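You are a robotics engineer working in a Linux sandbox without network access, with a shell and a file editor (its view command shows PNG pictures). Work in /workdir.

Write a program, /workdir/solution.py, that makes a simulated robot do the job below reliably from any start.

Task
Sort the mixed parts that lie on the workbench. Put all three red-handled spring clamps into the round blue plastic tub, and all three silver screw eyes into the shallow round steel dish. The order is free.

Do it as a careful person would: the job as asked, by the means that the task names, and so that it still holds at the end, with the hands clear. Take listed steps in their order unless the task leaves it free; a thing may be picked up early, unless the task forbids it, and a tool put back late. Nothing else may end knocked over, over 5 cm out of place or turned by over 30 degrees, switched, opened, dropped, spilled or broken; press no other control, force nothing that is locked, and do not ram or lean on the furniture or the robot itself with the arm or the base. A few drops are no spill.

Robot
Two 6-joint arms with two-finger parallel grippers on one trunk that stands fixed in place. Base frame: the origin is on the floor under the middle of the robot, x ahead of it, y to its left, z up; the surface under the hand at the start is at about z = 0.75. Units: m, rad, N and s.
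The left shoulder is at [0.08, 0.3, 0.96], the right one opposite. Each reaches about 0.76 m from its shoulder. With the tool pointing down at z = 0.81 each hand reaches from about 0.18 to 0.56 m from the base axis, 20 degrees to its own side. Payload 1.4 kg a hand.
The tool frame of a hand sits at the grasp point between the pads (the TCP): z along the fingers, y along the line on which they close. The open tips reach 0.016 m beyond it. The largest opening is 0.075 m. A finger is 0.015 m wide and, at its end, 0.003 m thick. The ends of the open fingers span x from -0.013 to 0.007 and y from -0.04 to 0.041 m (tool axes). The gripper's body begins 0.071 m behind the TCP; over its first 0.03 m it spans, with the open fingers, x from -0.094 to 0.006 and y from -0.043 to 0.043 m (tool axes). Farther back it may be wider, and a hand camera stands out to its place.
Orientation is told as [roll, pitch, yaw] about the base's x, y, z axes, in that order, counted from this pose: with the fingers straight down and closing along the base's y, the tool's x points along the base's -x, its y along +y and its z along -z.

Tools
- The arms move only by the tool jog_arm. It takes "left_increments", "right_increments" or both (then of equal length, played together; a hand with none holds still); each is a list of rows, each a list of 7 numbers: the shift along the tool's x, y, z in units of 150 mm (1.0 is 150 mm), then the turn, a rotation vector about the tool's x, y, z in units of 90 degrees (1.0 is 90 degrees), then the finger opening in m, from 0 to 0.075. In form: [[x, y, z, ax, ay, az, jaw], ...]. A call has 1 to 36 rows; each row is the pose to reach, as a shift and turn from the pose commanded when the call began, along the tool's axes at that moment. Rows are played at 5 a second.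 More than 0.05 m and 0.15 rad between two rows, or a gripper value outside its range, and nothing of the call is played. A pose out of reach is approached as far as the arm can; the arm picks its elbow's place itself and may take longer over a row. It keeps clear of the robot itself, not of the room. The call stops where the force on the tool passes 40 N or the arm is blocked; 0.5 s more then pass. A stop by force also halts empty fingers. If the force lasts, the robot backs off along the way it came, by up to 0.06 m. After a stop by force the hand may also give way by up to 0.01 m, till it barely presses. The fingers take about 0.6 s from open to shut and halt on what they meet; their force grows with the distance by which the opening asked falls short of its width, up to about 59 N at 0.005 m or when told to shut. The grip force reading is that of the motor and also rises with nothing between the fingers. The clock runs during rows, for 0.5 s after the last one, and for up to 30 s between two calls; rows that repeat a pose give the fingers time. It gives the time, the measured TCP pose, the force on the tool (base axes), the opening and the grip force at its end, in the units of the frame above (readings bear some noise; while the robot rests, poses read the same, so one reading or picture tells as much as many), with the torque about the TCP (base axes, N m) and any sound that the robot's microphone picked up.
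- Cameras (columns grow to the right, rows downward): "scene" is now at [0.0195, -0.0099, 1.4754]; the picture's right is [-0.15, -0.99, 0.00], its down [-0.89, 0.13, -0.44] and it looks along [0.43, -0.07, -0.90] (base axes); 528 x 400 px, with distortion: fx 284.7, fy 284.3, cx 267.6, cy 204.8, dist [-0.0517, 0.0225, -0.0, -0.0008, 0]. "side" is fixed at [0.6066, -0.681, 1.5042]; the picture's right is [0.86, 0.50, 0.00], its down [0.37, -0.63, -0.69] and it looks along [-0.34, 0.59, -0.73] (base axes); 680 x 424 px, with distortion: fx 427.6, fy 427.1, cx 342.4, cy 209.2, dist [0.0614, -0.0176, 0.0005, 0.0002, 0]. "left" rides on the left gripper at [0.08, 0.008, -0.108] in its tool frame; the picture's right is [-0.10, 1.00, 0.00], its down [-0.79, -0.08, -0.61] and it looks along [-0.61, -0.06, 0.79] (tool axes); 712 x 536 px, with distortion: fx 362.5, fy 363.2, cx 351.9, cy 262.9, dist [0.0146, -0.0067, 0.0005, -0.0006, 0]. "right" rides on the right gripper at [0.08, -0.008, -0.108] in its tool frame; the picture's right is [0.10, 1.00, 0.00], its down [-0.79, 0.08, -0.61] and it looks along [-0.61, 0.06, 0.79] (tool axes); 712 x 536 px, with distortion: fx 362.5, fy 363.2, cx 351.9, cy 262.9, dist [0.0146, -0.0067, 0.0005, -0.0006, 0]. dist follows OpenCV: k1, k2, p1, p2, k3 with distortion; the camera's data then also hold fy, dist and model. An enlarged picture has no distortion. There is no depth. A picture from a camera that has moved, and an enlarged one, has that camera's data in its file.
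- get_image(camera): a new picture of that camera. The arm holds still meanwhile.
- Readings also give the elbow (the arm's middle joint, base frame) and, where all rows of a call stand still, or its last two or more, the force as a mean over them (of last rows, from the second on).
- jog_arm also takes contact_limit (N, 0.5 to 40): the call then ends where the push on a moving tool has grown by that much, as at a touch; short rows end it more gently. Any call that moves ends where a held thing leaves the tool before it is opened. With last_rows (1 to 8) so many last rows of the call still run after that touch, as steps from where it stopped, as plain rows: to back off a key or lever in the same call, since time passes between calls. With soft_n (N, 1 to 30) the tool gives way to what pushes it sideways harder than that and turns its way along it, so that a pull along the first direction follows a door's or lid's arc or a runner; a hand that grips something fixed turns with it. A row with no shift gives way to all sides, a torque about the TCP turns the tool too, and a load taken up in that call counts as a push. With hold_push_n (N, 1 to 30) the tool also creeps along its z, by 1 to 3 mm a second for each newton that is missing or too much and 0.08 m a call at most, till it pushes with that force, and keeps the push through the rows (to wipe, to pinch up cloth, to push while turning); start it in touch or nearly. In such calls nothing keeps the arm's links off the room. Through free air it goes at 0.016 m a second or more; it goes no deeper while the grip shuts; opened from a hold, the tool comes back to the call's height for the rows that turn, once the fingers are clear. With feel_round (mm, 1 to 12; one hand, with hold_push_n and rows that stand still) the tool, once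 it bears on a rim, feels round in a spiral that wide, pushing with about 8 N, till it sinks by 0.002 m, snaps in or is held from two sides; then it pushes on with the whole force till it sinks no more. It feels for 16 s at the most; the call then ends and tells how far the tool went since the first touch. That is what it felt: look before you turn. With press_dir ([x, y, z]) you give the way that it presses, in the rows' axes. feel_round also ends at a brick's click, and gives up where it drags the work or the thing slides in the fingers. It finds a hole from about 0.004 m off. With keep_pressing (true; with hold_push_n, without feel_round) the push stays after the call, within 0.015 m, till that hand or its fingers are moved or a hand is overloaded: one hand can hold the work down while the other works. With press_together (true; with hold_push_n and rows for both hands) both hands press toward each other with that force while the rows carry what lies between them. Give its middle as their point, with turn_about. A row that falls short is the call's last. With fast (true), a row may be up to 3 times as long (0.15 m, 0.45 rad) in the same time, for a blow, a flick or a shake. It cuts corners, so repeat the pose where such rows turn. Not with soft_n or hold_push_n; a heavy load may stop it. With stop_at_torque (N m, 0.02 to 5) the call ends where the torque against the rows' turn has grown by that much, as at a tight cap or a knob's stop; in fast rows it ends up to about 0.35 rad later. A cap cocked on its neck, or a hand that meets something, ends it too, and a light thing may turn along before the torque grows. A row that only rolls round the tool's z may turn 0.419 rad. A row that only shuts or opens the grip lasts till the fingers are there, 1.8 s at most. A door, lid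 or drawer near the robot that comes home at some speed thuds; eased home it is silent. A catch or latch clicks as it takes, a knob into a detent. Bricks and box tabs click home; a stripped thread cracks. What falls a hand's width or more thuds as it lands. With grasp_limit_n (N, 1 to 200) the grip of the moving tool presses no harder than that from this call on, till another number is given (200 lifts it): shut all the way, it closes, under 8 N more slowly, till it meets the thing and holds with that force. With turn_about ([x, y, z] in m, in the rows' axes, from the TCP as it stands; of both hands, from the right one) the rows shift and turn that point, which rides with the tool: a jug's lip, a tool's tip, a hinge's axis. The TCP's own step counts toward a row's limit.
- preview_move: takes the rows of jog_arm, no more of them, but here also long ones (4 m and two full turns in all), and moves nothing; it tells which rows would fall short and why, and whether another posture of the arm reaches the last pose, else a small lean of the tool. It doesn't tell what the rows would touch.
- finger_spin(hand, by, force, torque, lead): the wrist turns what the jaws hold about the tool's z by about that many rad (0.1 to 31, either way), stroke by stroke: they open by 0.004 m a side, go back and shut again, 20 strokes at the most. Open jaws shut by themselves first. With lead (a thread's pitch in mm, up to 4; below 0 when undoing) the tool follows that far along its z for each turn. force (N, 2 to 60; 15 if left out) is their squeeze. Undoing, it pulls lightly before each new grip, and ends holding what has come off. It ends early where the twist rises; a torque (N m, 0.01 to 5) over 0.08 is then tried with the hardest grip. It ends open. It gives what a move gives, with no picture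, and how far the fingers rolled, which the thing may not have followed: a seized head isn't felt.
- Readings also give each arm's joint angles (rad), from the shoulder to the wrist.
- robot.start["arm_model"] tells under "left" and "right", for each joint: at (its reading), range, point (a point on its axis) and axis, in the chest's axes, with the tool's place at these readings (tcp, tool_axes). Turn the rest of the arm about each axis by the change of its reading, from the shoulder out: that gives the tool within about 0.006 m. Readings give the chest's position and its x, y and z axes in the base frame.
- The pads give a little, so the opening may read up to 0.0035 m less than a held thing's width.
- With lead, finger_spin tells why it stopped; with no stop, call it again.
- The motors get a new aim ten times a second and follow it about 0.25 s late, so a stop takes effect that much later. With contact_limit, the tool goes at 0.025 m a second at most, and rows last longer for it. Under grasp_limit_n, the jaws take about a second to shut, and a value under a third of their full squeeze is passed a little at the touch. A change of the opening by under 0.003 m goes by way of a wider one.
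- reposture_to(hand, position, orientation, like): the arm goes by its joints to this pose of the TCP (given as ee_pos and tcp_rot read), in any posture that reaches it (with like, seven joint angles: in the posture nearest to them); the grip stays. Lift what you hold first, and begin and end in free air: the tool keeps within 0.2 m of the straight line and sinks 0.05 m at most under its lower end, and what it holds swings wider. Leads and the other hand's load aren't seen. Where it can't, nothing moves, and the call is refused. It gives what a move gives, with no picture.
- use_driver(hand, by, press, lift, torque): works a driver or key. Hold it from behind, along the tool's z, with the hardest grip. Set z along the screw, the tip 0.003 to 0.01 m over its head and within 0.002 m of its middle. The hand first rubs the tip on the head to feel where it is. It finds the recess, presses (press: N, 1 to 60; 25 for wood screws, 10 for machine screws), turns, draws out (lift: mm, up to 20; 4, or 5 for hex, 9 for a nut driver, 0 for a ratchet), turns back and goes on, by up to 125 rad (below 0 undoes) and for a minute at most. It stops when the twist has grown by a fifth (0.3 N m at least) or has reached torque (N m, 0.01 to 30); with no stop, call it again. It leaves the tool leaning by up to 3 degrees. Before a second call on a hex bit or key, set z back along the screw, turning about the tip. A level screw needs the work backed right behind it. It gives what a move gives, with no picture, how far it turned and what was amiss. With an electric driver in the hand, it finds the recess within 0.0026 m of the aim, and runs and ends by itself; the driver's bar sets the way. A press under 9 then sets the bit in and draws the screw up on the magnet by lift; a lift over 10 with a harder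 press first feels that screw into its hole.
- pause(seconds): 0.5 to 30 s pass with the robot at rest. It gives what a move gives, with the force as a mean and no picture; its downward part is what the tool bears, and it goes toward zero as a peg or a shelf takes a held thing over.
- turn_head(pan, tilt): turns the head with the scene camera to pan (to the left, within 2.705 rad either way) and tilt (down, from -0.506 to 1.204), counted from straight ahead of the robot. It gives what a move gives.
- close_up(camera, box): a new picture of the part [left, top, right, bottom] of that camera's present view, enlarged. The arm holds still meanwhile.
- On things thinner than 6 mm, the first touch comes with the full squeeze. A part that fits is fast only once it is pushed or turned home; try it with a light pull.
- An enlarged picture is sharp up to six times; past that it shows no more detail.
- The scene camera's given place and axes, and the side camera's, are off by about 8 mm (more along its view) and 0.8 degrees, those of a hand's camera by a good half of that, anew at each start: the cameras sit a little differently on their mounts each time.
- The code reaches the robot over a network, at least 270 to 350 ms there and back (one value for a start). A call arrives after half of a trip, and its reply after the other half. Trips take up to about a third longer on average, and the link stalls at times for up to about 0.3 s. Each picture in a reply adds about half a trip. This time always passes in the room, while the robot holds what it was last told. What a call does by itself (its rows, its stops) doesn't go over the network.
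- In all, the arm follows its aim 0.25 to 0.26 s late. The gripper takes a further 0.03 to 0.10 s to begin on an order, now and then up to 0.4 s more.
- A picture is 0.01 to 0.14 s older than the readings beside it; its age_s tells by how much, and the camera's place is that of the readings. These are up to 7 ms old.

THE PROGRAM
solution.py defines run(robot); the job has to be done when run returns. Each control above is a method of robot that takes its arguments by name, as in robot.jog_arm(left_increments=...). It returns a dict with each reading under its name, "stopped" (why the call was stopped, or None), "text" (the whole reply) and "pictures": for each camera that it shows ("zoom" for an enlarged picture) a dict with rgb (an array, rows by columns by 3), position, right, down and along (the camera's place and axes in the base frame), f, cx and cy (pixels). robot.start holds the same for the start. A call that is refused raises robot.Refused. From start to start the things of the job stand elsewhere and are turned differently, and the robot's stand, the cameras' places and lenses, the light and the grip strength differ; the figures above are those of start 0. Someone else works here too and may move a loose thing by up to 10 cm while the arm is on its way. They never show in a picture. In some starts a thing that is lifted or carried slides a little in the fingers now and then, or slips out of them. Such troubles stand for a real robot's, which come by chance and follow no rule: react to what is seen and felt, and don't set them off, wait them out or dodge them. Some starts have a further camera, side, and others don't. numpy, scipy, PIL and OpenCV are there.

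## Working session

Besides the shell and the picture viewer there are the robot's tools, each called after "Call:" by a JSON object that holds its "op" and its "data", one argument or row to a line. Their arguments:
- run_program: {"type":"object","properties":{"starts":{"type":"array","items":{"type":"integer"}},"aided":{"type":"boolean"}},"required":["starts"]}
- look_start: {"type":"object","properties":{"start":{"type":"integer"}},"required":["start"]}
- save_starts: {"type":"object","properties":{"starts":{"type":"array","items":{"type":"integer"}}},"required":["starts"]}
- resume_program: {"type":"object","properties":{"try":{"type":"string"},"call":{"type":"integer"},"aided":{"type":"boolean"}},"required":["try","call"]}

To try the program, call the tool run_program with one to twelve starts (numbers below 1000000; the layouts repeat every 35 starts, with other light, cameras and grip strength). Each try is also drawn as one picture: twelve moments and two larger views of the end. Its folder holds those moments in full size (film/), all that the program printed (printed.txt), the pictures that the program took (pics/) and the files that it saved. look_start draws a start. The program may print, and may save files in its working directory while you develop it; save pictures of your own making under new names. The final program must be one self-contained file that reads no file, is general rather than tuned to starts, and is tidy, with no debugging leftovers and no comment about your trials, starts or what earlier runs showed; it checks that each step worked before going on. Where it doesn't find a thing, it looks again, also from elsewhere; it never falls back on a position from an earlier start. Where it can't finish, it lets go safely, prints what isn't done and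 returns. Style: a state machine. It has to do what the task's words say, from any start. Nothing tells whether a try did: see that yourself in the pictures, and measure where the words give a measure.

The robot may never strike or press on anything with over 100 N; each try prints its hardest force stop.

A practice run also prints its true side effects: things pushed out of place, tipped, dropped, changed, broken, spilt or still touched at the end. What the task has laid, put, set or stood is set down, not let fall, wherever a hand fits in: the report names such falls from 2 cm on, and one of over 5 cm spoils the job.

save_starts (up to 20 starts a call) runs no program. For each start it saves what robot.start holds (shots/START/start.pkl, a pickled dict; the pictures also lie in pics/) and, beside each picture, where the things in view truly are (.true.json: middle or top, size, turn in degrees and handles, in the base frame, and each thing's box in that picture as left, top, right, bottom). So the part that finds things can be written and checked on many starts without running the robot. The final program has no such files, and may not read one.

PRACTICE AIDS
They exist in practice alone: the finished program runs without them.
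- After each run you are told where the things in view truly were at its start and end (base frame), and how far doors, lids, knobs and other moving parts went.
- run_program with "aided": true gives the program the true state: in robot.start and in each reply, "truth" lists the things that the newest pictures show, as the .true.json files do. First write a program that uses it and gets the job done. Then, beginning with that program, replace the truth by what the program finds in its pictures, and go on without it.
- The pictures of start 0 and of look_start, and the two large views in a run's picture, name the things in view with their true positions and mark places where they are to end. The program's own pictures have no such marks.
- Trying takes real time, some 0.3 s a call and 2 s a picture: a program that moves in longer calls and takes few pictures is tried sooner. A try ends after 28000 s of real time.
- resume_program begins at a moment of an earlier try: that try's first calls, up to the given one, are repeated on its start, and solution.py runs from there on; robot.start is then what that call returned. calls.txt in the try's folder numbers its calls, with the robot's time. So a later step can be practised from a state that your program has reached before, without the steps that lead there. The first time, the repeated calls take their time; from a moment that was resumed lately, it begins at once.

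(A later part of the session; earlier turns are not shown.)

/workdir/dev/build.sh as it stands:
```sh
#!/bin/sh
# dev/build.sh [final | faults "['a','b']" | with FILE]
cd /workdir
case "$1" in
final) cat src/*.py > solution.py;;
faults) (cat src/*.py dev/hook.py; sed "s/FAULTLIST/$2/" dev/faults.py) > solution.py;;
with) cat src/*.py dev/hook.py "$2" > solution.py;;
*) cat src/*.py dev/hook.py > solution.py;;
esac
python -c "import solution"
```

Call:
{"op": "run_program", "data": {
  "starts": [92,94,96,97,119,105,108,113,114,116,118,123]
}}

```text
start 92: the program ran to its end; ended at 364 s after 207 calls; force stops 0; side effects: none; picture: runs/022_start92/film.png
truly, at the start (base frame, m): spring clamp middle [0.362, -0.171, 0.756], turned -9.0 degrees; nut tub middle [0.473, -0.149, 0.792], turned -77.0 degrees; spring clamp middle [0.556, -0.35, 0.756], turned 135.0 degrees; spring clamp middle [0.481, -0.273, 0.756], turned -27.0 degrees; screw eye middle [0.447, 0.394, 0.753], turned 140.0 degrees; steel parts dish middle [0.376, 0.04, 0.771], turned 156.0 degrees; screw eye middle [0.331, 0.2, 0.753], turned -94.0 degrees; screw eye middle [0.463, 0.29, 0.753], turned -61.0 degrees; clamp lever middle [0.36, -0.187, 0.756], turned to -0.0 degrees (shut 0.0, open 27.0); clamp lever middle [0.475, -0.288, 0.756], turned to -0.0 degrees (shut 0.0, open 27.0)
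truly, at the end (base frame, m): spring clamp middle [0.482, -0.133, 0.771], turned 21.0 degrees; nut tub middle [0.476, -0.145, 0.792], turned -73.0 degrees; spring clamp middle [0.493, -0.147, 0.784], turned -155.0 degrees; spring clamp middle [0.48, -0.137, 0.76], turned 21.0 degrees; screw eye middle [0.364, 0.022, 0.767], turned 139.0 degrees; steel parts dish middle [0.376, 0.04, 0.771], turned 156.0 degrees; screw eye middle [0.386, 0.053, 0.767], turned -36.0 degrees; screw eye middle [0.377, 0.038, 0.77], turned -40.0 degrees
truly, parts that move: clamp lever turns from 0 (shut) to 27 (open) degrees: -0 at the start, -0 to -0 on the way, -0 at the end; clamp lever turns from 0 (shut) to 27 (open) degrees: -0 at the start, -0 to -0 on the way, -0 at the end; clamp lever turns from 0 (shut) to 27 (open) degrees: -0 at the start, -0 to -0 on the way, -0 at the end; clamp lever turns from 0 (shut) to 27 (open) degrees: -0 at the start, -0 to -0 on the way, -0 at the end; capture button slides from 0 (shut) to 2 (open) mm: -0 at the start, -0 to -0 on the way, -0 at the end; clamp lever turns from 0 (shut) to 27 (open) degrees: 27 at the start, 27 to 27 on the way, 27 at the end; clamp lever turns from 0 (shut) to 27 (open) degrees: 27 at the start, 27 to 27 on the way, 27 at the end; clamp lever turns from 0 (shut) to 27 (open) degrees: 27 at the start, 27 to 27 on the way, 27 at the end
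screw eye 1 is in the dish
screw eye 2 is in the dish
screw eye 3 is in the dish
spring clamp 1 is in the tub
spring clamp 2 is in the tub
spring clamp 3 is in the tub
Done: the spring clamps are in the tub
Done: the screw eyes are in the dish

start 94: the program ran to its end; ended at 359 s after 208 calls; force stops 0; side effects: none; picture: runs/022_start94/film.png
truly, at the start (base frame, m): spring clamp middle [0.444, -0.253, 0.756], turned 93.0 degrees; nut tub middle [0.523, -0.266, 0.792], turned -179.0 degrees; spring clamp middle [0.372, -0.445, 0.756], turned 140.0 degrees; spring clamp middle [0.316, -0.344, 0.756], turned 155.0 degrees; screw eye middle [0.441, 0.256, 0.753], turned 180.0 degrees; steel parts dish middle [0.468, -0.023, 0.771], turned -94.0 degrees; screw eye middle [0.333, -0.102, 0.753], turned 170.0 degrees; screw eye middle [0.396, 0.101, 0.753], turned -15.0 degrees; clamp lever middle [0.322, -0.329, 0.756], turned to -0.0 degrees (shut 0.0, open 27.0); clamp lever middle [0.459, -0.252, 0.756], turned to -0.0 degrees (shut 0.0, open 27.0); clamp lever middle [0.382, -0.432, 0.756], turned to -0.0 degrees (shut 0.0, open 27.0); clamp tray middle [0.612, 0.31, 0.766], turned -90.0 degrees; eye tray middle [0.612, 0.465, 0.766], turned -90.0 degrees
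truly, at the end (base frame, m): spring clamp middle [0.534, -0.25, 0.782], turned 29.0 degrees; nut tub middle [0.521, -0.258, 0.792], turned -174.0 degrees; spring clamp middle [0.53, -0.264, 0.772], turned -170.0 degrees; spring clamp middle [0.532, -0.262, 0.76], turned -176.0 degrees; screw eye middle [0.474, -0.027, 0.771], turned 140.0 degrees; steel parts dish middle [0.468, -0.023, 0.771], turned -94.0 degrees; screw eye middle [0.452, -0.001, 0.767], turned -139.0 degrees; screw eye middle [0.449, -0.043, 0.769], turned -36.0 degrees
truly, parts that move: clamp lever turns from 0 (shut) to 27 (open) degrees: -0 at the start, -0 to -0 on the way, -0 at the end; clamp lever turns from 0 (shut) to 27 (open) degrees: -0 at the start, -0 to -0 on the way, -0 at the end; clamp lever turns from 0 (shut) to 27 (open) degrees: -0 at the start, -0 to -0 on the way, -0 at the end; clamp lever turns from 0 (shut) to 27 (open) degrees: 27 at the start, 27 to 27 on the way, 27 at the end; clamp lever turns from 0 (shut) to 27 (open) degrees: 27 at the start, 27 to 27 on the way, 27 at the end; clamp lever turns from 0 (shut) to 27 (open) degrees: 27 at the start, 27 to 27 on the way, 27 at the end; capture button slides from 0 (shut) to 2 (open) mm: -0 at the start, -0 to -0 on the way, -0 at the end; clamp lever turns from 0 (shut) to 27 (open) degrees: 27 at the start, 27 to 27 on the way, 27 at the end
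spring clamp 1 is in the tub
screw eye 1 is in the dish
spring clamp 2 is in the tub
screw eye 2 is in the dish
screw eye 3 is in the dish
spring clamp 3 is in the tub
Done: the spring clamps are in the tub
Done: the screw eyes are in the dish

start 96: the program ran to its end; ended at 353 s after 204 calls; force stops 0; side effects: none; picture: runs/022_start96/film.png
truly, at the start (base frame, m): spring clamp middle [0.349, -0.171, 0.756], turned 32.0 degrees; nut tub middle [0.483, -0.137, 0.792], turned -169.0 degrees; spring clamp middle [0.472, -0.252, 0.756], turned 15.0 degrees; spring clamp middle [0.367, -0.273, 0.756], turned 155.0 degrees; screw eye middle [0.53, 0.202, 0.753], turned 107.0 degrees; steel parts dish middle [0.456, 0.036, 0.771], turned -89.0 degrees; screw eye middle [0.327, -0.017, 0.753], turned -86.0 degrees; screw eye middle [0.369, 0.232, 0.753], turned 105.0 degrees; clamp lever middle [0.358, -0.184, 0.756], turned to -0.0 degrees (shut 0.0, open 27.0); clamp lever middle [0.373, -0.258, 0.756], turned to -0.0 degrees (shut 0.0, open 27.0); clamp lever middle [0.477, -0.267, 0.756], turned to -0.0 degrees (shut 0.0, open 27.0)
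truly, at the end (base frame, m): spring clamp middle [0.486, -0.128, 0.76], turned 19.0 degrees; nut tub middle [0.485, -0.136, 0.792], turned -170.0 degrees; spring clamp middle [0.486, -0.126, 0.784], turned 22.0 degrees; spring clamp middle [0.5, -0.143, 0.772], turned -156.0 degrees; screw eye middle [0.461, 0.037, 0.772], turned 149.0 degrees; steel parts dish middle [0.456, 0.036, 0.771], turned -89.0 degrees; screw eye middle [0.444, 0.05, 0.767], turned -135.0 degrees; screw eye middle [0.442, 0.023, 0.772], turned 146.0 degrees
truly, parts that move: clamp lever turns from 0 (shut) to 27 (open) degrees: -0 at the start, -0 to -0 on the way, -0 at the end; clamp lever turns from 0 (shut) to 27 (open) degrees: -0 at the start, -0 to -0 on the way, -0 at the end; clamp lever turns from 0 (shut) to 27 (open) degrees: -0 at the start, -0 to -0 on the way, -0 at the end; clamp lever turns from 0 (shut) to 27 (open) degrees: 27 at the start, 27 to 27 on the way, 27 at the end; clamp lever turns from 0 (shut) to 27 (open) degrees: 27 at the start, 27 to 27 on the way, 27 at the end; clamp lever turns from 0 (shut) to 27 (open) degrees: 27 at the start, 27 to 27 on the way, 27 at the end; clamp lever turns from 0 (shut) to 27 (open) degrees: 27 at the start, 27 to 27 on the way, 27 at the end; clamp lever turns from 0 (shut) to 27 (open) degrees: 27 at the start, 27 to 27 on the way, 27 at the end
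screw eye 1 is in the dish
spring clamp 1 is in the tub
screw eye 2 is in the dish
spring clamp 2 is in the tub
screw eye 3 is in the dish
spring clamp 3 is in the tub
Done: the spring clamps are in the tub
Done: the screw eyes are in the dish

start 97: the program ran to its end; ended at 395 s after 220 calls; force stops 0; side effects: none; picture: runs/022_start97/film.png
truly, at the start (base frame, m): spring clamp middle [0.349, -0.158, 0.756], turned 126.0 degrees; nut tub middle [0.478, -0.109, 0.792], turned -105.0 degrees; spring clamp middle [0.482, -0.386, 0.756], turned 128.0 degrees; spring clamp middle [0.326, -0.248, 0.756], turned -149.0 degrees; screw eye middle [0.483, 0.372, 0.753], turned -83.0 degrees; steel parts dish middle [0.505, 0.122, 0.771], turned -88.0 degrees; screw eye middle [0.324, 0.051, 0.753], turned -125.0 degrees; screw eye middle [0.375, 0.313, 0.753], turned -144.0 degrees; clamp lever middle [0.362, -0.148, 0.756], turned to -0.0 degrees (shut 0.0, open 27.0); clamp lever middle [0.317, -0.235, 0.756], turned to -0.0 degrees (shut 0.0, open 27.0)
truly, at the end (base frame, m): spring clamp middle [0.496, -0.106, 0.771], turned -158.0 degrees; nut tub middle [0.482, -0.101, 0.792], turned -100.0 degrees; spring clamp middle [0.488, -0.103, 0.783], turned -157.0 degrees; spring clamp middle [0.494, -0.102, 0.76], turned -157.0 degrees; screw eye middle [0.499, 0.102, 0.769], turned -23.0 degrees; steel parts dish middle [0.505, 0.122, 0.771], turned -88.0 degrees; screw eye middle [0.503, 0.148, 0.767], turned -137.0 degrees; screw eye middle [0.506, 0.138, 0.772], turned 160.0 degrees
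truly, parts that move: clamp lever turns from 0 (shut) to 27 (open) degrees: -0 at the start, -0 to -0 on the way, -0 at the end; clamp lever turns from 0 (shut) to 27 (open) degrees: -0 at the start, -0 to -0 on the way, -0 at the end; clamp lever turns from 0 (shut) to 27 (open) degrees: -0 at the start, -0 to -0 on the way, -0 at the end; capture button slides from 0 (shut) to 2 (open) mm: -0 at the start, -0 to -0 on the way, -0 at the end; clamp lever turns from 0 (shut) to 27 (open) degrees: -0 at the start, -0 to -0 on the way, -0 at the end; clamp lever turns from 0 (shut) to 27 (open) degrees: 27 at the start, 27 to 27 on the way, 27 at the end; clamp lever turns from 0 (shut) to 27 (open) degrees: 27 at the start, 27 to 27 on the way, 27 at the end; clamp lever turns from 0 (shut) to 27 (open) degrees: 27 at the start, 27 to 27 on the way, 27 at the end
spring clamp 1 is in the tub
Trouble in LET_GO: the hand fell short of its goal
screw eye: the try was broken off
spring clamp 2 is in the tub
screw eye 1 is in the dish
screw eye 2 is in the dish
spring clamp 3 is in the tub
Done: the spring clamps are in the tub
Not done: set down 2 of the 3 screw eyes in the dish

start 119: the program ran to its end; ended at 349 s after 199 calls; force stops 0; side effects: none; picture: runs/022_start119/film.png
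truly, at the start (base frame, m): spring clamp middle [0.42, -0.007, 0.756], turned -157.0 degrees; nut tub middle [0.448, -0.148, 0.792], turned 98.0 degrees; spring clamp middle [0.395, -0.306, 0.756], turned -66.0 degrees; spring clamp middle [0.441, -0.242, 0.756], turned 20.0 degrees; screw eye middle [0.405, 0.325, 0.753], turned 163.0 degrees; steel parts dish middle [0.43, 0.1, 0.771], turned -90.0 degrees; screw eye middle [0.278, 0.018, 0.753], turned -174.0 degrees; screw eye middle [0.347, 0.243, 0.753], turned 148.0 degrees; clamp lever middle [0.413, 0.008, 0.756], turned to -0.0 degrees (shut 0.0, open 27.0); clamp lever middle [0.381, -0.313, 0.756], turned to -0.0 degrees (shut 0.0, open 27.0); clamp lever middle [0.448, -0.257, 0.756], turned to -0.0 degrees (shut 0.0, open 27.0)
truly, at the end (base frame, m): spring clamp middle [0.444, -0.153, 0.774], turned -140.0 degrees; nut tub middle [0.454, -0.145, 0.792], turned 98.0 degrees; spring clamp middle [0.449, -0.137, 0.76], turned 16.0 degrees; spring clamp middle [0.452, -0.136, 0.772], turned 20.0 degrees; screw eye middle [0.434, 0.1, 0.772], turned 157.0 degrees; steel parts dish middle [0.43, 0.1, 0.771], turned -90.0 degrees; screw eye middle [0.443, 0.117, 0.767], turned 160.0 degrees; screw eye middle [0.419, 0.085, 0.767], turned 154.0 degrees
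truly, parts that move: clamp lever turns from 0 (shut) to 27 (open) degrees: -0 at the start, -0 to -0 on the way, -0 at the end; clamp lever turns from 0 (shut) to 27 (open) degrees: -0 at the start, -0 to -0 on the way, -0 at the end; clamp lever turns from 0 (shut) to 27 (open) degrees: -0 at the start, -0 to -0 on the way, -0 at the end; capture button slides from 0 (shut) to 2 (open) mm: -0 at the start, -0 to -0 on the way, -0 at the end; clamp lever turns from 0 (shut) to 27 (open) degrees: -0 at the start, -0 to -0 on the way, -0 at the end; clamp lever turns from 0 (shut) to 27 (open) degrees: 26.6 at the start, 26.6 to 26.6 on the way, 26.6 at the end; clamp lever turns from 0 (shut) to 27 (open) degrees: 26.7 at the start, 26.7 to 26.7 on the way, 26.7 at the end; clamp lever turns from 0 (shut) to 27 (open) degrees: 26.8 at the start, 26.8 to 26.8 on the way, 26.8 at the end
screw eye 1 is in the dish
screw eye 2 is in the dish
spring clamp 1 is in the tub
screw eye 3 is in the dish
spring clamp 2 is in the tub
spring clamp 3 is in the tub
Done: the spring clamps are in the tub
Done: the screw eyes are in the dish

start 105: the program ran to its end; ended at 368 s after 199 calls; force stops 0; side effects: none; picture: runs/022_start105/film.png
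truly, at the start (base frame, m): spring clamp middle [0.28, -0.255, 0.756], turned 153.0 degrees; nut tub middle [0.436, -0.138, 0.792], turned -163.0 degrees; spring clamp middle [0.441, -0.399, 0.756], turned 165.0 degrees; spring clamp middle [0.341, -0.312, 0.756], turned 102.0 degrees; screw eye middle [0.427, 0.283, 0.753], turned 48.0 degrees; steel parts dish middle [0.44, 0.113, 0.771], turned -71.0 degrees; screw eye middle [0.317, -0.042, 0.753], turned 82.0 degrees; screw eye middle [0.284, 0.212, 0.753], turned -74.0 degrees; clamp lever middle [0.286, -0.24, 0.756], turned to -0.0 degrees (shut 0.0, open 27.0); clamp lever middle [0.356, -0.307, 0.756], turned to -0.0 degrees (shut 0.0, open 27.0); clamp lever middle [0.445, -0.384, 0.756], turned to -0.0 degrees (shut 0.0, open 27.0); clamp tray middle [0.562, 0.36, 0.766], turned -90.0 degrees; eye tray middle [0.562, 0.515, 0.766], turned -90.0 degrees
truly, at the end (base frame, m): spring clamp middle [0.454, -0.14, 0.76], turned -162.0 degrees; nut tub middle [0.443, -0.138, 0.792], turned -170.0 degrees; spring clamp middle [0.459, -0.14, 0.781], turned -156.0 degrees; spring clamp middle [0.449, -0.144, 0.771], turned -162.0 degrees; screw eye middle [0.445, 0.109, 0.77], turned -26.0 degrees; steel parts dish middle [0.44, 0.113, 0.771], turned -71.0 degrees; screw eye middle [0.422, 0.099, 0.767], turned 150.0 degrees; screw eye middle [0.454, 0.126, 0.767], turned -23.0 degrees
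truly, parts that move: clamp lever turns from 0 (shut) to 27 (open) degrees: -0 at the start, -0 to -0 on the way, -0 at the end; clamp lever turns from 0 (shut) to 27 (open) degrees: -0 at the start, -0 to -0 on the way, -0 at the end; clamp lever turns from 0 (shut) to 27 (open) degrees: -0 at the start, -0 to -0 on the way, -0 at the end; capture button slides from 0 (shut) to 2 (open) mm: -0 at the start, -0 to -0 on the way, -0 at the end; clamp lever turns from 0 (shut) to 27 (open) degrees: 27 at the start, 27 to 27 on the way, 27 at the end; clamp lever turns from 0 (shut) to 27 (open) degrees: 27 at the start, 27 to 27 on the way, 27 at the end; clamp lever turns from 0 (shut) to 27 (open) degrees: 27 at the start, 27 to 27 on the way, 27 at the end; clamp lever turns from 0 (shut) to 27 (open) degrees: 27 at the start, 27 to 27 on the way, 27 at the end
spring clamp 1 is in the tub
screw eye 1 is in the dish
screw eye 2 is in the dish
spring clamp 2 is in the tub
screw eye 3 is in the dish
spring clamp 3 is in the tub
Done: the spring clamps are in the tub
Done: the screw eyes are in the dish

start 108: the program ran to its end; ended at 352 s after 200 calls; force stops 0; side effects: none; picture: runs/022_start108/film.png
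truly, at the start (base frame, m): spring clamp middle [0.295, -0.204, 0.756], turned -137.0 degrees; nut tub middle [0.465, -0.148, 0.792], turned 10.0 degrees; spring clamp middle [0.393, -0.263, 0.756], turned 41.0 degrees; spring clamp middle [0.402, -0.396, 0.756], turned -90.0 degrees; screw eye middle [0.406, 0.167, 0.753], turned -115.0 degrees; steel parts dish middle [0.442, 0.008, 0.771], turned 90.0 degrees; screw eye middle [0.282, -0.06, 0.753], turned 13.0 degrees; screw eye middle [0.299, 0.068, 0.753], turned 81.0 degrees; clamp lever middle [0.284, -0.193, 0.756], turned to -0.0 degrees (shut 0.0, open 27.0); clamp lever middle [0.404, -0.275, 0.756], turned to -0.0 degrees (shut 0.0, open 27.0); clamp lever middle [0.386, -0.397, 0.756], turned to -0.0 degrees (shut 0.0, open 27.0); clamp tray middle [0.562, 0.36, 0.766], turned -90.0 degrees; eye tray middle [0.562, 0.515, 0.766], turned -90.0 degrees
truly, at the end (base frame, m): spring clamp middle [0.478, -0.154, 0.76], turned -163.0 degrees; nut tub middle [0.469, -0.147, 0.792], turned 10.0 degrees; spring clamp middle [0.465, -0.139, 0.784], turned 15.0 degrees; spring clamp middle [0.464, -0.137, 0.772], turned 11.0 degrees; screw eye middle [0.45, -0.002, 0.776], turned 142.0 degrees; steel parts dish middle [0.442, 0.008, 0.771], turned 90.0 degrees; screw eye middle [0.444, 0.028, 0.767], turned 38.0 degrees; screw eye middle [0.459, -0.004, 0.767], turned 35.0 degrees
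truly, parts that move: clamp lever turns from 0 (shut) to 27 (open) degrees: -0 at the start, -0 to -0 on the way, -0 at the end; clamp lever turns from 0 (shut) to 27 (open) degrees: -0 at the start, -0 to -0 on the way, -0 at the end; clamp lever turns from 0 (shut) to 27 (open) degrees: -0 at the start, -0 to -0 on the way, -0 at the end; capture button slides from 0 (shut) to 2 (open) mm: -0 at the start, -0 to -0 on the way, -0 at the end; clamp lever turns from 0 (shut) to 27 (open) degrees: 27 at the start, 27 to 27 on the way, 27 at the end; clamp lever turns from 0 (shut) to 27 (open) degrees: 27 at the start, 27 to 27 on the way, 27 at the end; clamp lever turns from 0 (shut) to 27 (open) degrees: 27 at the start, 27 to 27 on the way, 27 at the end; clamp lever turns from 0 (shut) to 27 (open) degrees: 27 at the start, 27 to 27 on the way, 27 at the end
screw eye 1 is in the dish
spring clamp 1 is in the tub
screw eye 2 is in the dish
spring clamp 2 is in the tub
screw eye 3 is in the dish
spring clamp 3 is in the tub
Done: the spring clamps are in the tub
Done: the screw eyes are in the dish

start 113: the program ran to its end; ended at 346 s after 195 calls; force stops 0; side effects: none; picture: runs/022_start113/film.png
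truly, at the start (base frame, m): spring clamp middle [0.344, -0.126, 0.756], turned 25.0 degrees; nut tub middle [0.485, -0.115, 0.792], turned -56.0 degrees; spring clamp middle [0.411, -0.397, 0.756], turned 0.0 degrees; spring clamp middle [0.446, -0.313, 0.756], turned -27.0 degrees; screw eye middle [0.39, 0.302, 0.753], turned 60.0 degrees; steel parts dish middle [0.453, 0.077, 0.771], turned -84.0 degrees; screw eye middle [0.318, -0.034, 0.753], turned -54.0 degrees; screw eye middle [0.394, 0.202, 0.753], turned -19.0 degrees; clamp lever middle [0.351, -0.14, 0.756], turned to -0.0 degrees (shut 0.0, open 27.0); clamp lever middle [0.44, -0.328, 0.756], turned to -0.0 degrees (shut 0.0, open 27.0); clamp lever middle [0.412, -0.413, 0.756], turned to -0.0 degrees (shut 0.0, open 27.0)
truly, at the end (base frame, m): spring clamp middle [0.484, -0.104, 0.76], turned 22.0 degrees; nut tub middle [0.485, -0.111, 0.792], turned -53.0 degrees; spring clamp middle [0.481, -0.085, 0.76], turned 18.0 degrees; spring clamp middle [0.485, -0.081, 0.773], turned 26.0 degrees; screw eye middle [0.448, 0.055, 0.767], turned -35.0 degrees; steel parts dish middle [0.453, 0.077, 0.771], turned -84.0 degrees; screw eye middle [0.468, 0.085, 0.767], turned -30.0 degrees; screw eye middle [0.454, 0.072, 0.773], turned -32.0 degrees
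truly, parts that move: clamp lever turns from 0 (shut) to 27 (open) degrees: -0 at the start, -0 to -0 on the way, -0 at the end; clamp lever turns from 0 (shut) to 27 (open) degrees: -0 at the start, -0 to -0 on the way, -0 at the end; clamp lever turns from 0 (shut) to 27 (open) degrees: -0 at the start, -0 to -0 on the way, -0 at the end; clamp lever turns from 0 (shut) to 27 (open) degrees: -0 at the start, -0 to -0 on the way, -0 at the end; clamp lever turns from 0 (shut) to 27 (open) degrees: 27 at the start, 27 to 27 on the way, 27 at the end; clamp lever turns from 0 (shut) to 27 (open) degrees: 27 at the start, 27 to 27 on the way, 27 at the end; clamp lever turns from 0 (shut) to 27 (open) degrees: 27 at the start, 27 to 27 on the way, 27 at the end; clamp lever turns from 0 (shut) to 27 (open) degrees: 27 at the start, 27 to 27 on the way, 27 at the end
screw eye 1 is in the dish
spring clamp 1 is in the tub
screw eye 2 is in the dish
screw eye 3 is in the dish
spring clamp 2 is in the tub
spring clamp 3 is in the tub
Done: the spring clamps are in the tub
Done: the screw eyes are in the dish

start 114: the program ran to its end; ended at 355 s after 203 calls; force stops 0; side effects: none; picture: runs/022_start114/film.png
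truly, at the start (base frame, m): spring clamp middle [0.297, -0.134, 0.756], turned 124.0 degrees; nut tub middle [0.426, -0.138, 0.792], turned -178.0 degrees; spring clamp middle [0.461, -0.37, 0.756], turned 172.0 degrees; spring clamp middle [0.349, -0.367, 0.756], turned -155.0 degrees; screw eye middle [0.391, 0.332, 0.753], turned -175.0 degrees; steel parts dish middle [0.431, 0.071, 0.771], turned -85.0 degrees; screw eye middle [0.296, 0.011, 0.753], turned -108.0 degrees; screw eye middle [0.297, 0.194, 0.753], turned -180.0 degrees; clamp lever middle [0.31, -0.125, 0.756], turned to -0.0 degrees (shut 0.0, open 27.0); clamp lever middle [0.342, -0.353, 0.756], turned to -0.0 degrees (shut 0.0, open 27.0); clamp lever middle [0.463, -0.354, 0.756], turned to -0.0 degrees (shut 0.0, open 27.0)
truly, at the end (base frame, m): spring clamp middle [0.429, -0.13, 0.76], turned 19.0 degrees; nut tub middle [0.427, -0.139, 0.792], turned -177.0 degrees; spring clamp middle [0.438, -0.144, 0.784], turned -159.0 degrees; spring clamp middle [0.44, -0.141, 0.772], turned -164.0 degrees; screw eye middle [0.437, 0.07, 0.772], turned 149.0 degrees; steel parts dish middle [0.431, 0.071, 0.771], turned -85.0 degrees; screw eye middle [0.419, 0.085, 0.767], turned -134.0 degrees; screw eye middle [0.425, 0.053, 0.771], turned 147.0 degrees
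truly, parts that move: clamp lever turns from 0 (shut) to 27 (open) degrees: -0 at the start, -0 to -0 on the way, -0 at the end; clamp lever turns from 0 (shut) to 27 (open) degrees: -0 at the start, -0 to -0 on the way, -0 at the end; clamp lever turns from 0 (shut) to 27 (open) degrees: -0 at the start, -0 to -0 on the way, -0 at the end; capture button slides from 0 (shut) to 2 (open) mm: -0 at the start, -0 to -0 on the way, -0 at the end; clamp lever turns from 0 (shut) to 27 (open) degrees: -0 at the start, -0 to -0 on the way, -0 at the end; clamp lever turns from 0 (shut) to 27 (open) degrees: 27 at the start, 27 to 27 on the way, 27 at the end; clamp lever turns from 0 (shut) to 27 (open) degrees: 27 at the start, 27 to 27 on the way, 27 at the end; clamp lever turns from 0 (shut) to 27 (open) degrees: 27 at the start, 27 to 27 on the way, 27 at the end
screw eye 1 is in the dish
screw eye 2 is in the dish
spring clamp 1 is in the tub
spring clamp 2 is in the tub
screw eye 3 is in the dish
spring clamp 3 is in the tub
Done: the spring clamps are in the tub
Done: the screw eyes are in the dish

start 116: the program ran to its end; ended at 367 s after 199 calls; force stops 0; side effects: none; picture: runs/022_start116/film.png
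truly, at the start (base frame, m): spring clamp middle [0.275, -0.111, 0.756], turned 133.0 degrees; nut tub middle [0.418, -0.144, 0.792], turned 88.0 degrees; spring clamp middle [0.441, -0.362, 0.756], turned -48.0 degrees; spring clamp middle [0.296, -0.333, 0.756], turned -110.0 degrees; screw eye middle [0.387, 0.337, 0.753], turned -70.0 degrees; steel parts dish middle [0.437, 0.039, 0.771], turned -171.0 degrees; screw eye middle [0.285, 0.052, 0.753], turned 160.0 degrees; screw eye middle [0.398, 0.183, 0.753], turned 154.0 degrees; clamp lever middle [0.286, -0.1, 0.756], turned to -0.0 degrees (shut 0.0, open 27.0); clamp lever middle [0.281, -0.329, 0.756], turned to -0.0 degrees (shut 0.0, open 27.0); clamp lever middle [0.429, -0.373, 0.756], turned to -0.0 degrees (shut 0.0, open 27.0)
truly, at the end (base frame, m): spring clamp middle [0.415, -0.13, 0.76], turned 20.0 degrees; nut tub middle [0.417, -0.139, 0.792], turned 91.0 degrees; spring clamp middle [0.416, -0.128, 0.784], turned 26.0 degrees; spring clamp middle [0.433, -0.143, 0.772], turned -150.0 degrees; screw eye middle [0.424, 0.014, 0.77], turned -34.0 degrees; steel parts dish middle [0.437, 0.039, 0.771], turned -171.0 degrees; screw eye middle [0.427, 0.057, 0.767], turned 47.0 degrees; screw eye middle [0.444, 0.039, 0.771], turned 147.0 degrees
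truly, parts that move: clamp lever turns from 0 (shut) to 27 (open) degrees: -0 at the start, -0 to -0 on the way, -0 at the end; clamp lever turns from 0 (shut) to 27 (open) degrees: -0 at the start, -0 to -0 on the way, -0 at the end; clamp lever turns from 0 (shut) to 27 (open) degrees: -0 at the start, -0 to -0 on the way, -0 at the end; clamp lever turns from 0 (shut) to 27 (open) degrees: 26 at the start, 26 to 26 on the way, 26 at the end; clamp lever turns from 0 (shut) to 27 (open) degrees: 26.1 at the start, 26.1 to 26.1 on the way, 26.1 at the end; clamp lever turns from 0 (shut) to 27 (open) degrees: 26.2 at the start, 26.2 to 26.2 on the way, 26.2 at the end; clamp lever turns from 0 (shut) to 27 (open) degrees: 26.2 at the start, 26.2 to 26.2 on the way, 26.2 at the end; clamp lever turns from 0 (shut) to 27 (open) degrees: 26.2 at the start, 26.2 to 26.2 on the way, 26.2 at the end
spring clamp 1 is in the tub
screw eye 1 is in the dish
spring clamp 2 is in the tub
screw eye 2 is in the dish
screw eye 3 is in the dish
spring clamp 3 is in the tub
Done: the spring clamps are in the tub
Done: the screw eyes are in the dish

start 118: the program ran to its end; ended at 357 s after 207 calls; force stops 0; side effects: none; picture: runs/022_start118/film.png
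truly, at the start (base frame, m): spring clamp middle [0.432, -0.239, 0.756], turned -29.0 degrees; nut tub middle [0.476, -0.143, 0.792], turned 179.0 degrees; spring clamp middle [0.532, -0.354, 0.756], turned -10.0 degrees; spring clamp middle [0.351, -0.251, 0.756], turned 162.0 degrees; screw eye middle [0.455, 0.189, 0.753], turned 32.0 degrees; steel parts dish middle [0.493, 0.007, 0.771], turned -91.0 degrees; screw eye middle [0.338, -0.048, 0.753], turned -13.0 degrees; screw eye middle [0.345, 0.192, 0.753], turned -13.0 degrees; clamp lever middle [0.355, -0.236, 0.756], turned to -0.0 degrees (shut 0.0, open 27.0); clamp lever middle [0.425, -0.254, 0.756], turned to -0.0 degrees (shut 0.0, open 27.0); clamp lever middle [0.53, -0.37, 0.756], turned to -0.0 degrees (shut 0.0, open 27.0)
truly, at the end (base frame, m): spring clamp middle [0.475, -0.129, 0.77], turned 34.0 degrees; nut tub middle [0.479, -0.142, 0.792], turned -178.0 degrees; spring clamp middle [0.464, -0.132, 0.778], turned 21.0 degrees; spring clamp middle [0.494, -0.145, 0.76], turned -161.0 degrees; screw eye middle [0.496, 0.005, 0.774], turned -33.0 degrees; steel parts dish middle [0.493, 0.007, 0.771], turned -91.0 degrees; screw eye middle [0.511, 0.016, 0.767], turned -31.0 degrees; screw eye middle [0.49, -0.013, 0.767], turned -34.0 degrees
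truly, parts that move: clamp lever turns from 0 (shut) to 27 (open) degrees: -0 at the start, -0 to -0 on the way, -0 at the end; clamp lever turns from 0 (shut) to 27 (open) degrees: -0 at the start, -0 to -0 on the way, -0 at the end; clamp lever turns from 0 (shut) to 27 (open) degrees: -0 at the start, -0 to -0 on the way, -0 at the end; clamp lever turns from 0 (shut) to 27 (open) degrees: -0 at the start, -0 to -0 on the way, -0 at the end; clamp lever turns from 0 (shut) to 27 (open) degrees: 27 at the start, 27 to 27 on the way, 27 at the end; clamp lever turns from 0 (shut) to 27 (open) degrees: 27 at the start, 27 to 27 on the way, 27 at the end; clamp lever turns from 0 (shut) to 27 (open) degrees: 27 at the start, 27 to 27 on the way, 27 at the end; clamp lever turns from 0 (shut) to 27 (open) degrees: 27 at the start, 27 to 27 on the way, 27 at the end
screw eye 1 is in the dish
screw eye 2 is in the dish
spring clamp 1 is in the tub
spring clamp 2 is in the tub
screw eye 3 is in the dish
spring clamp 3 is in the tub
Done: the spring clamps are in the tub
Done: the screw eyes are in the dish

start 123: the program ran to its end; ended at 347 s after 195 calls; force stops 0; side effects: none; picture: runs/022_start123/film.png
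truly, at the start (base frame, m): spring clamp middle [0.317, -0.136, 0.756], turned 163.0 degrees; nut tub middle [0.502, -0.123, 0.792], turned -115.0 degrees; spring clamp middle [0.505, -0.303, 0.756], turned 11.0 degrees; spring clamp middle [0.393, -0.24, 0.756], turned -115.0 degrees; screw eye middle [0.52, 0.265, 0.753], turned 113.0 degrees; steel parts dish middle [0.466, 0.054, 0.771], turned 90.0 degrees; screw eye middle [0.334, 0.068, 0.753], turned 174.0 degrees; screw eye middle [0.386, 0.263, 0.753], turned 35.0 degrees; clamp lever middle [0.321, -0.121, 0.756], turned to -0.0 degrees (shut 0.0, open 27.0); clamp lever middle [0.378, -0.234, 0.756], turned to -0.0 degrees (shut 0.0, open 27.0); clamp lever middle [0.508, -0.318, 0.756], turned to -0.0 degrees (shut 0.0, open 27.0)
truly, at the end (base frame, m): spring clamp middle [0.517, -0.128, 0.76], turned -161.0 degrees; nut tub middle [0.502, -0.124, 0.792], turned -116.0 degrees; spring clamp middle [0.503, -0.114, 0.784], turned 18.0 degrees; spring clamp middle [0.515, -0.128, 0.772], turned -166.0 degrees; screw eye middle [0.477, 0.051, 0.767], turned 150.0 degrees; steel parts dish middle [0.466, 0.054, 0.771], turned 90.0 degrees; screw eye middle [0.468, 0.081, 0.767], turned 155.0 degrees; screw eye middle [0.452, 0.038, 0.767], turned -24.0 degrees
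truly, parts that move: clamp lever turns from 0 (shut) to 27 (open) degrees: -0 at the start, -0 to -0 on the way, -0 at the end; clamp lever turns from 0 (shut) to 27 (open) degrees: -0 at the start, -0 to -0 on the way, -0 at the end; clamp lever turns from 0 (shut) to 27 (open) degrees: -0 at the start, -0 to -0 on the way, -0 at the end; capture button slides from 0 (shut) to 2 (open) mm: -0 at the start, -0 to -0 on the way, -0 at the end; clamp lever turns from 0 (shut) to 27 (open) degrees: -0 at the start, -0 to -0 on the way, -0 at the end; clamp lever turns from 0 (shut) to 27 (open) degrees: 27 at the start, 27 to 27 on the way, 27 at the end; clamp lever turns from 0 (shut) to 27 (open) degrees: 27 at the start, 27 to 27 on the way, 27 at the end; clamp lever turns from 0 (shut) to 27 (open) degrees: 27 at the start, 27 to 27 on the way, 27 at the end
spring clamp 1 is in the tub
screw eye 1 is in the dish
screw eye 2 is in the dish
spring clamp 2 is in the tub
screw eye 3 is in the dish
spring clamp 3 is in the tub
Done: the spring clamps are in the tub
Done: the screw eyes are in the dish
```

```bash
cd /workdir && ls runs/022_start97 && cut -c1-260 runs/022_start97/calls.txt | sed -n 38,80p; cat dev/show.py
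```

```text
calls.txt
film
film.png
pics
printed.txt
solution.py
38 61.4 s close_up
39 61.8 s close_up
40 62.4 s close_up
41 69.4 s reposture_to
42 69.7 s preview_move
43 72.7 s jog_arm
44 72.9 s get_image
45 75.1 s jog_arm
46 75.4 s get_image
47 78.7 s jog_arm
48 79.0 s get_image
49 80.4 s jog_arm
50 85.0 s jog_arm
51 85.2 s get_image
52 87.4 s jog_arm
53 88.6 s jog_arm
54 92.6 s jog_arm
55 92.9 s get_image
56 94.5 s jog_arm
57 96.9 s jog_arm
58 99.8 s jog_arm
59 100.1 s get_image
60 102.1 s jog_arm
61 102.4 s get_image
62 105.2 s jog_arm
63 105.4 s get_image
64 107.6 s jog_arm
65 111.2 s jog_arm
66 112.4 s jog_arm
67 114.6 s jog_arm
68 118.6 s jog_arm
69 120.4 s reposture_to
70 120.7 s close_up
71 121.1 s close_up
72 121.6 s close_up
73 128.3 s reposture_to
74 128.6 s preview_move
75 131.2 s jog_arm
76 131.5 s get_image
77 134.0 s jog_arm
78 134.3 s get_image
79 137.4 s jog_arm
80 137.7 s get_image
# dev/show.py COLS WIDTH RUN:CALL ... -> m1.png with truth printed
import sys,pickle,cv2,numpy as np
sys.path.insert(0,'dev'); from mont import mont
ims=[];L={}
for a in sys.argv[3:]:
    r,c=a.split(':'); L.setdefault(r,pickle.load(open(f'runs/{r}/log.pkl','rb')))
    e=next(e for e in L[r] if e[0]=='call' and e[1]>=int(c) and e[5].get('pictures'))
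    p=next(iter(e[5]['pictures'].values())); im=cv2.imdecode(p['rgb'],1)
    im=im[0:400,110:610].copy() if im.shape[1]==712 else im
    cv2.putText(im,f'{r}:{e[1]} {e[2]}',(4,16),0,.6,(0,255,255),2); ims.append(im)
    print(r,e[1],e[2],'; '.join(f"{t['name'][-5:]} {np.round(np.array(t['centre'])*1000).astype(int).tolist()} y{t['yaw']:.0f}" for t in e[5].get('truth',[]) if t['name'] in('spring clamp','nut tub')))
cv2.imwrite('dev/m1.png',mont(ims,int(sys.argv[1]),int(sys.argv[2])))
```

View /workdir/runs/022_start97/film.png

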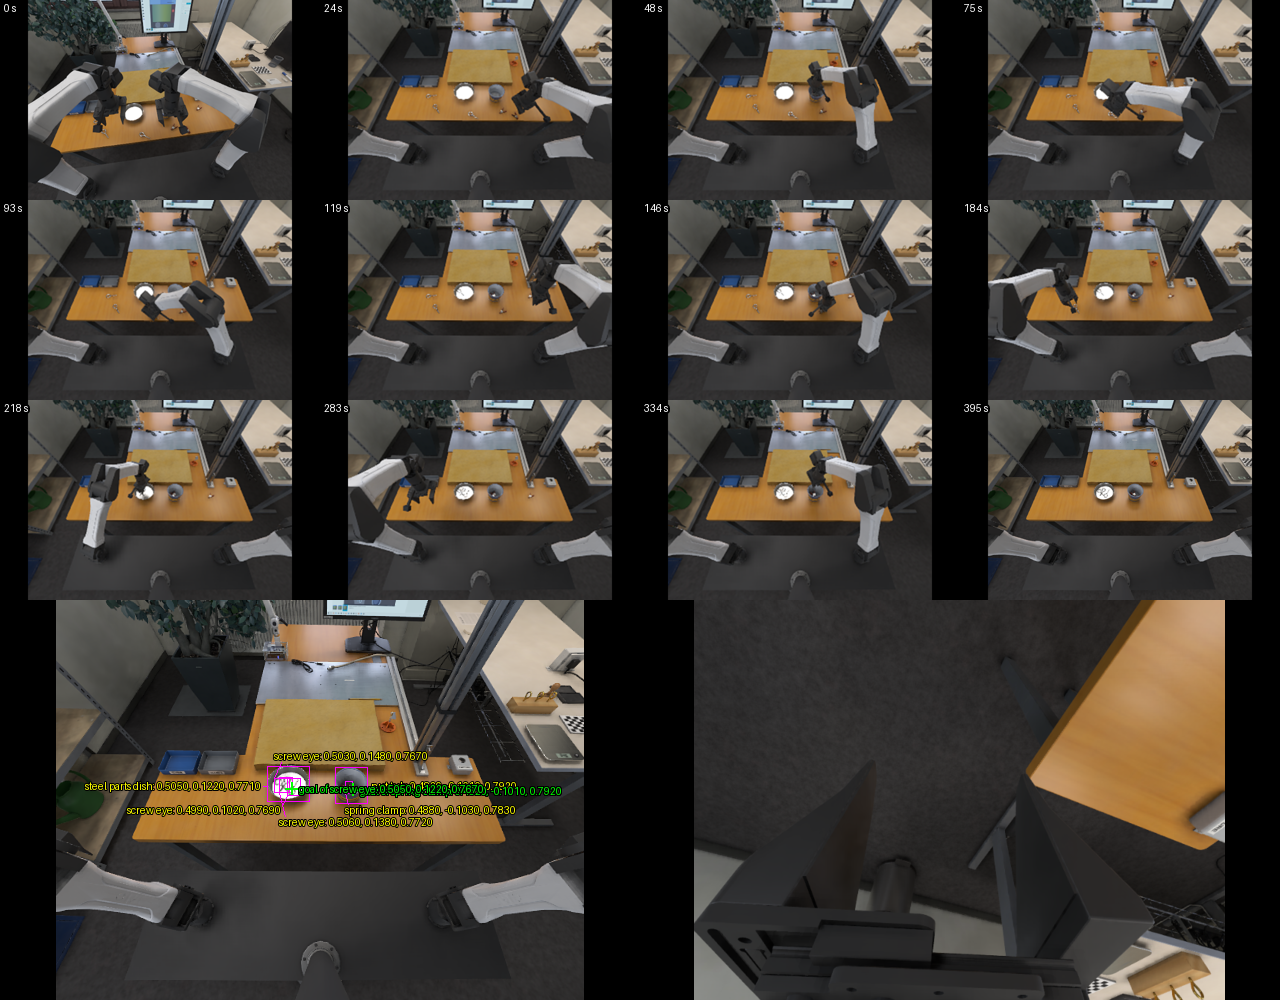

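```bash
cd /workdir && cat dev/hook.py && dev/build.sh
```

```text
# ==== development harness ====
import pickle as _pickle, traceback as _tb, time as _time, builtins as _bi
_LOG=[]; _TR=[]; _S={'clock':0,'state':'','pic':-1,'n':0}
def _f(a,k=1000): return '['+' '.join(f'{x*k:.0f}' for x in np.ravel(a))+']'
def _p(p): return _f(p[:3])+'/'+' '.join(f'{x:.2f}' for x in p[3:])
def _t(*a): _TR.append(' '.join(map(str,a)))
class _Abort(BaseException): pass
_MAXTROUBLE=5
def print(*a):
    _t('  >>',*a); s=' '.join(map(str,a))
    if ' is in the ' in s: return
    _bi.print(f"{_S['clock']:.0f}s",s[:110])
    if not s.startswith(('Done','Not done')):
        _S['tr']=_S.get('tr',0)+1
        if _S['tr']>_MAXTROUBLE: raise _Abort
def _pack(r):
    r={k:v for k,v in r.items() if k!='text' or len(v)<0}
    if r.get('pictures'):
        r['pictures']={c:{**p,'rgb':cv2.imencode('.jpg',p['rgb'][...,::-1],[cv2.IMWRITE_JPEG_QUALITY,96,cv2.IMWRITE_JPEG_SAMPLING_FACTOR,cv2.IMWRITE_JPEG_SAMPLING_FACTOR_444])[1]} for c,p in r['pictures'].items()}
    return r
_STD={'stopped','text','clock','chest position','chest axes','head pan, tilt','truth','pictures','taken'}
class _Proxy:
    def __init__(s,r): s._r=r; s.start=r.start; s.Refused=r.Refused
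    def __getattr__(s,name):
        def call(**k):
            _S['n']+=1
            if _S['clock']>1200: raise _Abort
            try: r=getattr(s._r,name)(**k)
            except s.Refused as e: _t('  REFUSED',name,e,k); raise
            _S['clock']=r.get('clock',_S['clock'])
            _LOG.append(('call',_S['n'],_S['state'],name,k,_pack(r)))
            if r.get('pictures'): _S['pic']=len(_LOG)-1
            extra={a:b for a,b in r.items() if a not in _STD and not a.startswith(('left_','right_','stopped')) and 'f, cx' not in a and 'joints allow' not in a}
            h=k.get('hand') or ('left' if 'left_increments' in k else 'right')
            if name in('jog_arm','reposture_to','pause'):
                ax=Rotation.from_euler("xyz",r[h+'_tcp_rot']).as_matrix()@TOOL_DOWN
                o={a:b for a,b in k.items() if not a.endswith(('increments','dir')) and name=='jog_arm'}
                _t(f"  {_S['n']} {_S['clock']:.1f} {name[:3]} {h[0]} n{len(k.get(h+'_increments',[]))}",_p(pose_of(np.array(r[h+'_ee_pos']),ax)),'F',_f(r[h+'_ft_force'],1),f"w{r[h+'_gripper_width']*1000:.1f}",o or '',str(r['stopped'] or '')[:70],extra or '')
            elif name!='close_up' or k['camera']!='scene': _t(f"  {_S['n']} {name}",k.get('camera',''),f"log#{len(_LOG)-1}",str(extra or '')[:200])
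            return r
        return call
def _wrap(name,show,keep=None):
    f=globals()[name]
    def g(*a,**k):
        t=_time.time(); r=f(*a,**k); _t('    ',name,show(r,*a),f'{_time.time()-t:.1f}s')
        if keep: _LOG.append((name,_S['pic'],a[0].origin.copy(),a[0].axes.copy(),keep(r,*a)))
        return r
    globals()[name]=g
def _sp(p): return f"{p.kind.name[-5:]}{'U' if p.shape is not p.kind.shapes[0] else ''}{_f(p.xy)}y{p.yaw:.2f} s{p.score:.2f}"
_wrap('find_parts',lambda r,*a:' '.join(map(_sp,r)),lambda r,*a:[(p.points,p.score) for p in r])
_wrap('track_part',lambda r,*a:r and _sp(r),lambda r,*a:[(r.points,r.score)] if r else [])
_wrap('find_vessel',lambda r,v,V,*a:(V.name,None if r is None else _f(r)),lambda r,v,V,*a:(V.name,V.radius,r))
_wrap('plan_grasp',lambda r,s,a,p,*_:(a.hand[0],_sp(p),r and ('h%d'%[h is r.hold for h in p.shape.holds].index(True),_p(r.pose),r.stance.round(2).tolist(),r.opening,float(round(r.cost,2)))))
_wrap('plan_release',lambda r,*a:r and (_p(r.pose),float(round(r.cost,2))))
_fr=fit_rim
def fit_rim(v,V,xy):
    r=_fr(v,V,xy)
    if _S['state']=='enter': _t('     fit_rim',_f(xy),None if r is None else _f(r))
    return r
def _wrapstate(name):
    f0=getattr(Sorter,name)
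    def f(self):
        try: return f0(self)
        except Exception as e:
            if not isinstance(e,(Stopped,self.robot.Refused)): _t(_tb.format_exc()); _bi.print(_tb.format_exc()[-500:])
            raise
    def g(self):
        _S['state']=name; a=self.arm
        _t(f"== {name} t={_S['clock']:.0f}",f"{a.hand} pose {_p(a.pose)} aim {_p(a.aim)} herr {a.height_error*1000:.1f}" if a else '')
        return f(self)
    setattr(Sorter,name,g)
for _s in State:
    if hasattr(Sorter,_s.name.lower()): _wrapstate(_s.name.lower())
_run=run
def run(robot):
    _LOG.append(('start',_pack(robot.start))); t=_time.time()
    import threading,os,ctypes
    me=threading.get_ident()
    dog=threading.Timer(2000,lambda:ctypes.pythonapi.PyThreadState_SetAsyncExc(ctypes.c_ulong(me),ctypes.py_object(_Abort))); dog.daemon=True; dog.start()
    try: _run(_Proxy(robot))
    except _Abort: _bi.print('aborted by the harness')
    except Exception: _t(_tb.format_exc()); _bi.print(_tb.format_exc()[-900:])
    finally:
        dog.cancel()
        _bi.print(f"clock {_S['clock']:.0f} real {_time.time()-t:.0f} calls {_S['n']}")
        open('trace.txt','w').write('\n'.join(_TR)+'\n'); _pickle.dump(_LOG,open('log.pkl','wb'))
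```

Call:
{"op": "run_program", "data": {
  "starts": [97],
  "aided": true
}}

```text
start 97: the program ran to its end; ended at 401 s after 216 calls; force stops 0; side effects: none; picture: runs/023_start97/film.png
truly, at the start (base frame, m): spring clamp middle [0.349, -0.158, 0.756], turned 126.0 degrees; nut tub middle [0.478, -0.109, 0.792], turned -105.0 degrees; spring clamp middle [0.482, -0.386, 0.756], turned 128.0 degrees; spring clamp middle [0.326, -0.248, 0.756], turned -149.0 degrees; screw eye middle [0.483, 0.372, 0.753], turned -83.0 degrees; steel parts dish middle [0.505, 0.122, 0.771], turned -88.0 degrees; screw eye middle [0.324, 0.051, 0.753], turned -125.0 degrees; screw eye middle [0.375, 0.313, 0.753], turned -144.0 degrees; clamp lever middle [0.362, -0.148, 0.756], turned to -0.0 degrees (shut 0.0, open 27.0); clamp lever middle [0.317, -0.235, 0.756], turned to -0.0 degrees (shut 0.0, open 27.0)
truly, at the end (base frame, m): spring clamp middle [0.501, -0.106, 0.771], turned -163.0 degrees; nut tub middle [0.485, -0.102, 0.792], turned -102.0 degrees; spring clamp middle [0.475, -0.09, 0.772], turned -161.0 degrees; spring clamp middle [0.497, -0.113, 0.76], turned -164.0 degrees; screw eye middle [0.499, 0.103, 0.769], turned -23.0 degrees; steel parts dish middle [0.505, 0.122, 0.771], turned -88.0 degrees; screw eye middle [0.502, 0.147, 0.767], turned -134.0 degrees; screw eye middle [0.508, 0.139, 0.772], turned 161.0 degrees
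truly, parts that move: clamp lever turns from 0 (shut) to 27 (open) degrees: -0 at the start, -0 to -0 on the way, -0 at the end; clamp lever turns from 0 (shut) to 27 (open) degrees: -0 at the start, -0 to -0 on the way, -0 at the end; clamp lever turns from 0 (shut) to 27 (open) degrees: -0 at the start, -0 to -0 on the way, -0 at the end; capture button slides from 0 (shut) to 2 (open) mm: -0 at the start, -0 to -0 on the way, -0 at the end; clamp lever turns from 0 (shut) to 27 (open) degrees: -0 at the start, -0 to -0 on the way, -0 at the end; clamp lever turns from 0 (shut) to 27 (open) degrees: 27 at the start, 27 to 27 on the way, 27 at the end; clamp lever turns from 0 (shut) to 27 (open) degrees: 27 at the start, 27 to 27 on the way, 27 at the end; clamp lever turns from 0 (shut) to 27 (open) degrees: 27 at the start, 27 to 27 on the way, 27 at the end
113s Trouble in LET_GO: the hand fell short of its goal
113s screw eye: the try was broken off
401s Done: the spring clamps are in the tub
401s Not done: set down 2 of the 3 screw eyes in the dish
clock 401 real 697 calls 216
```

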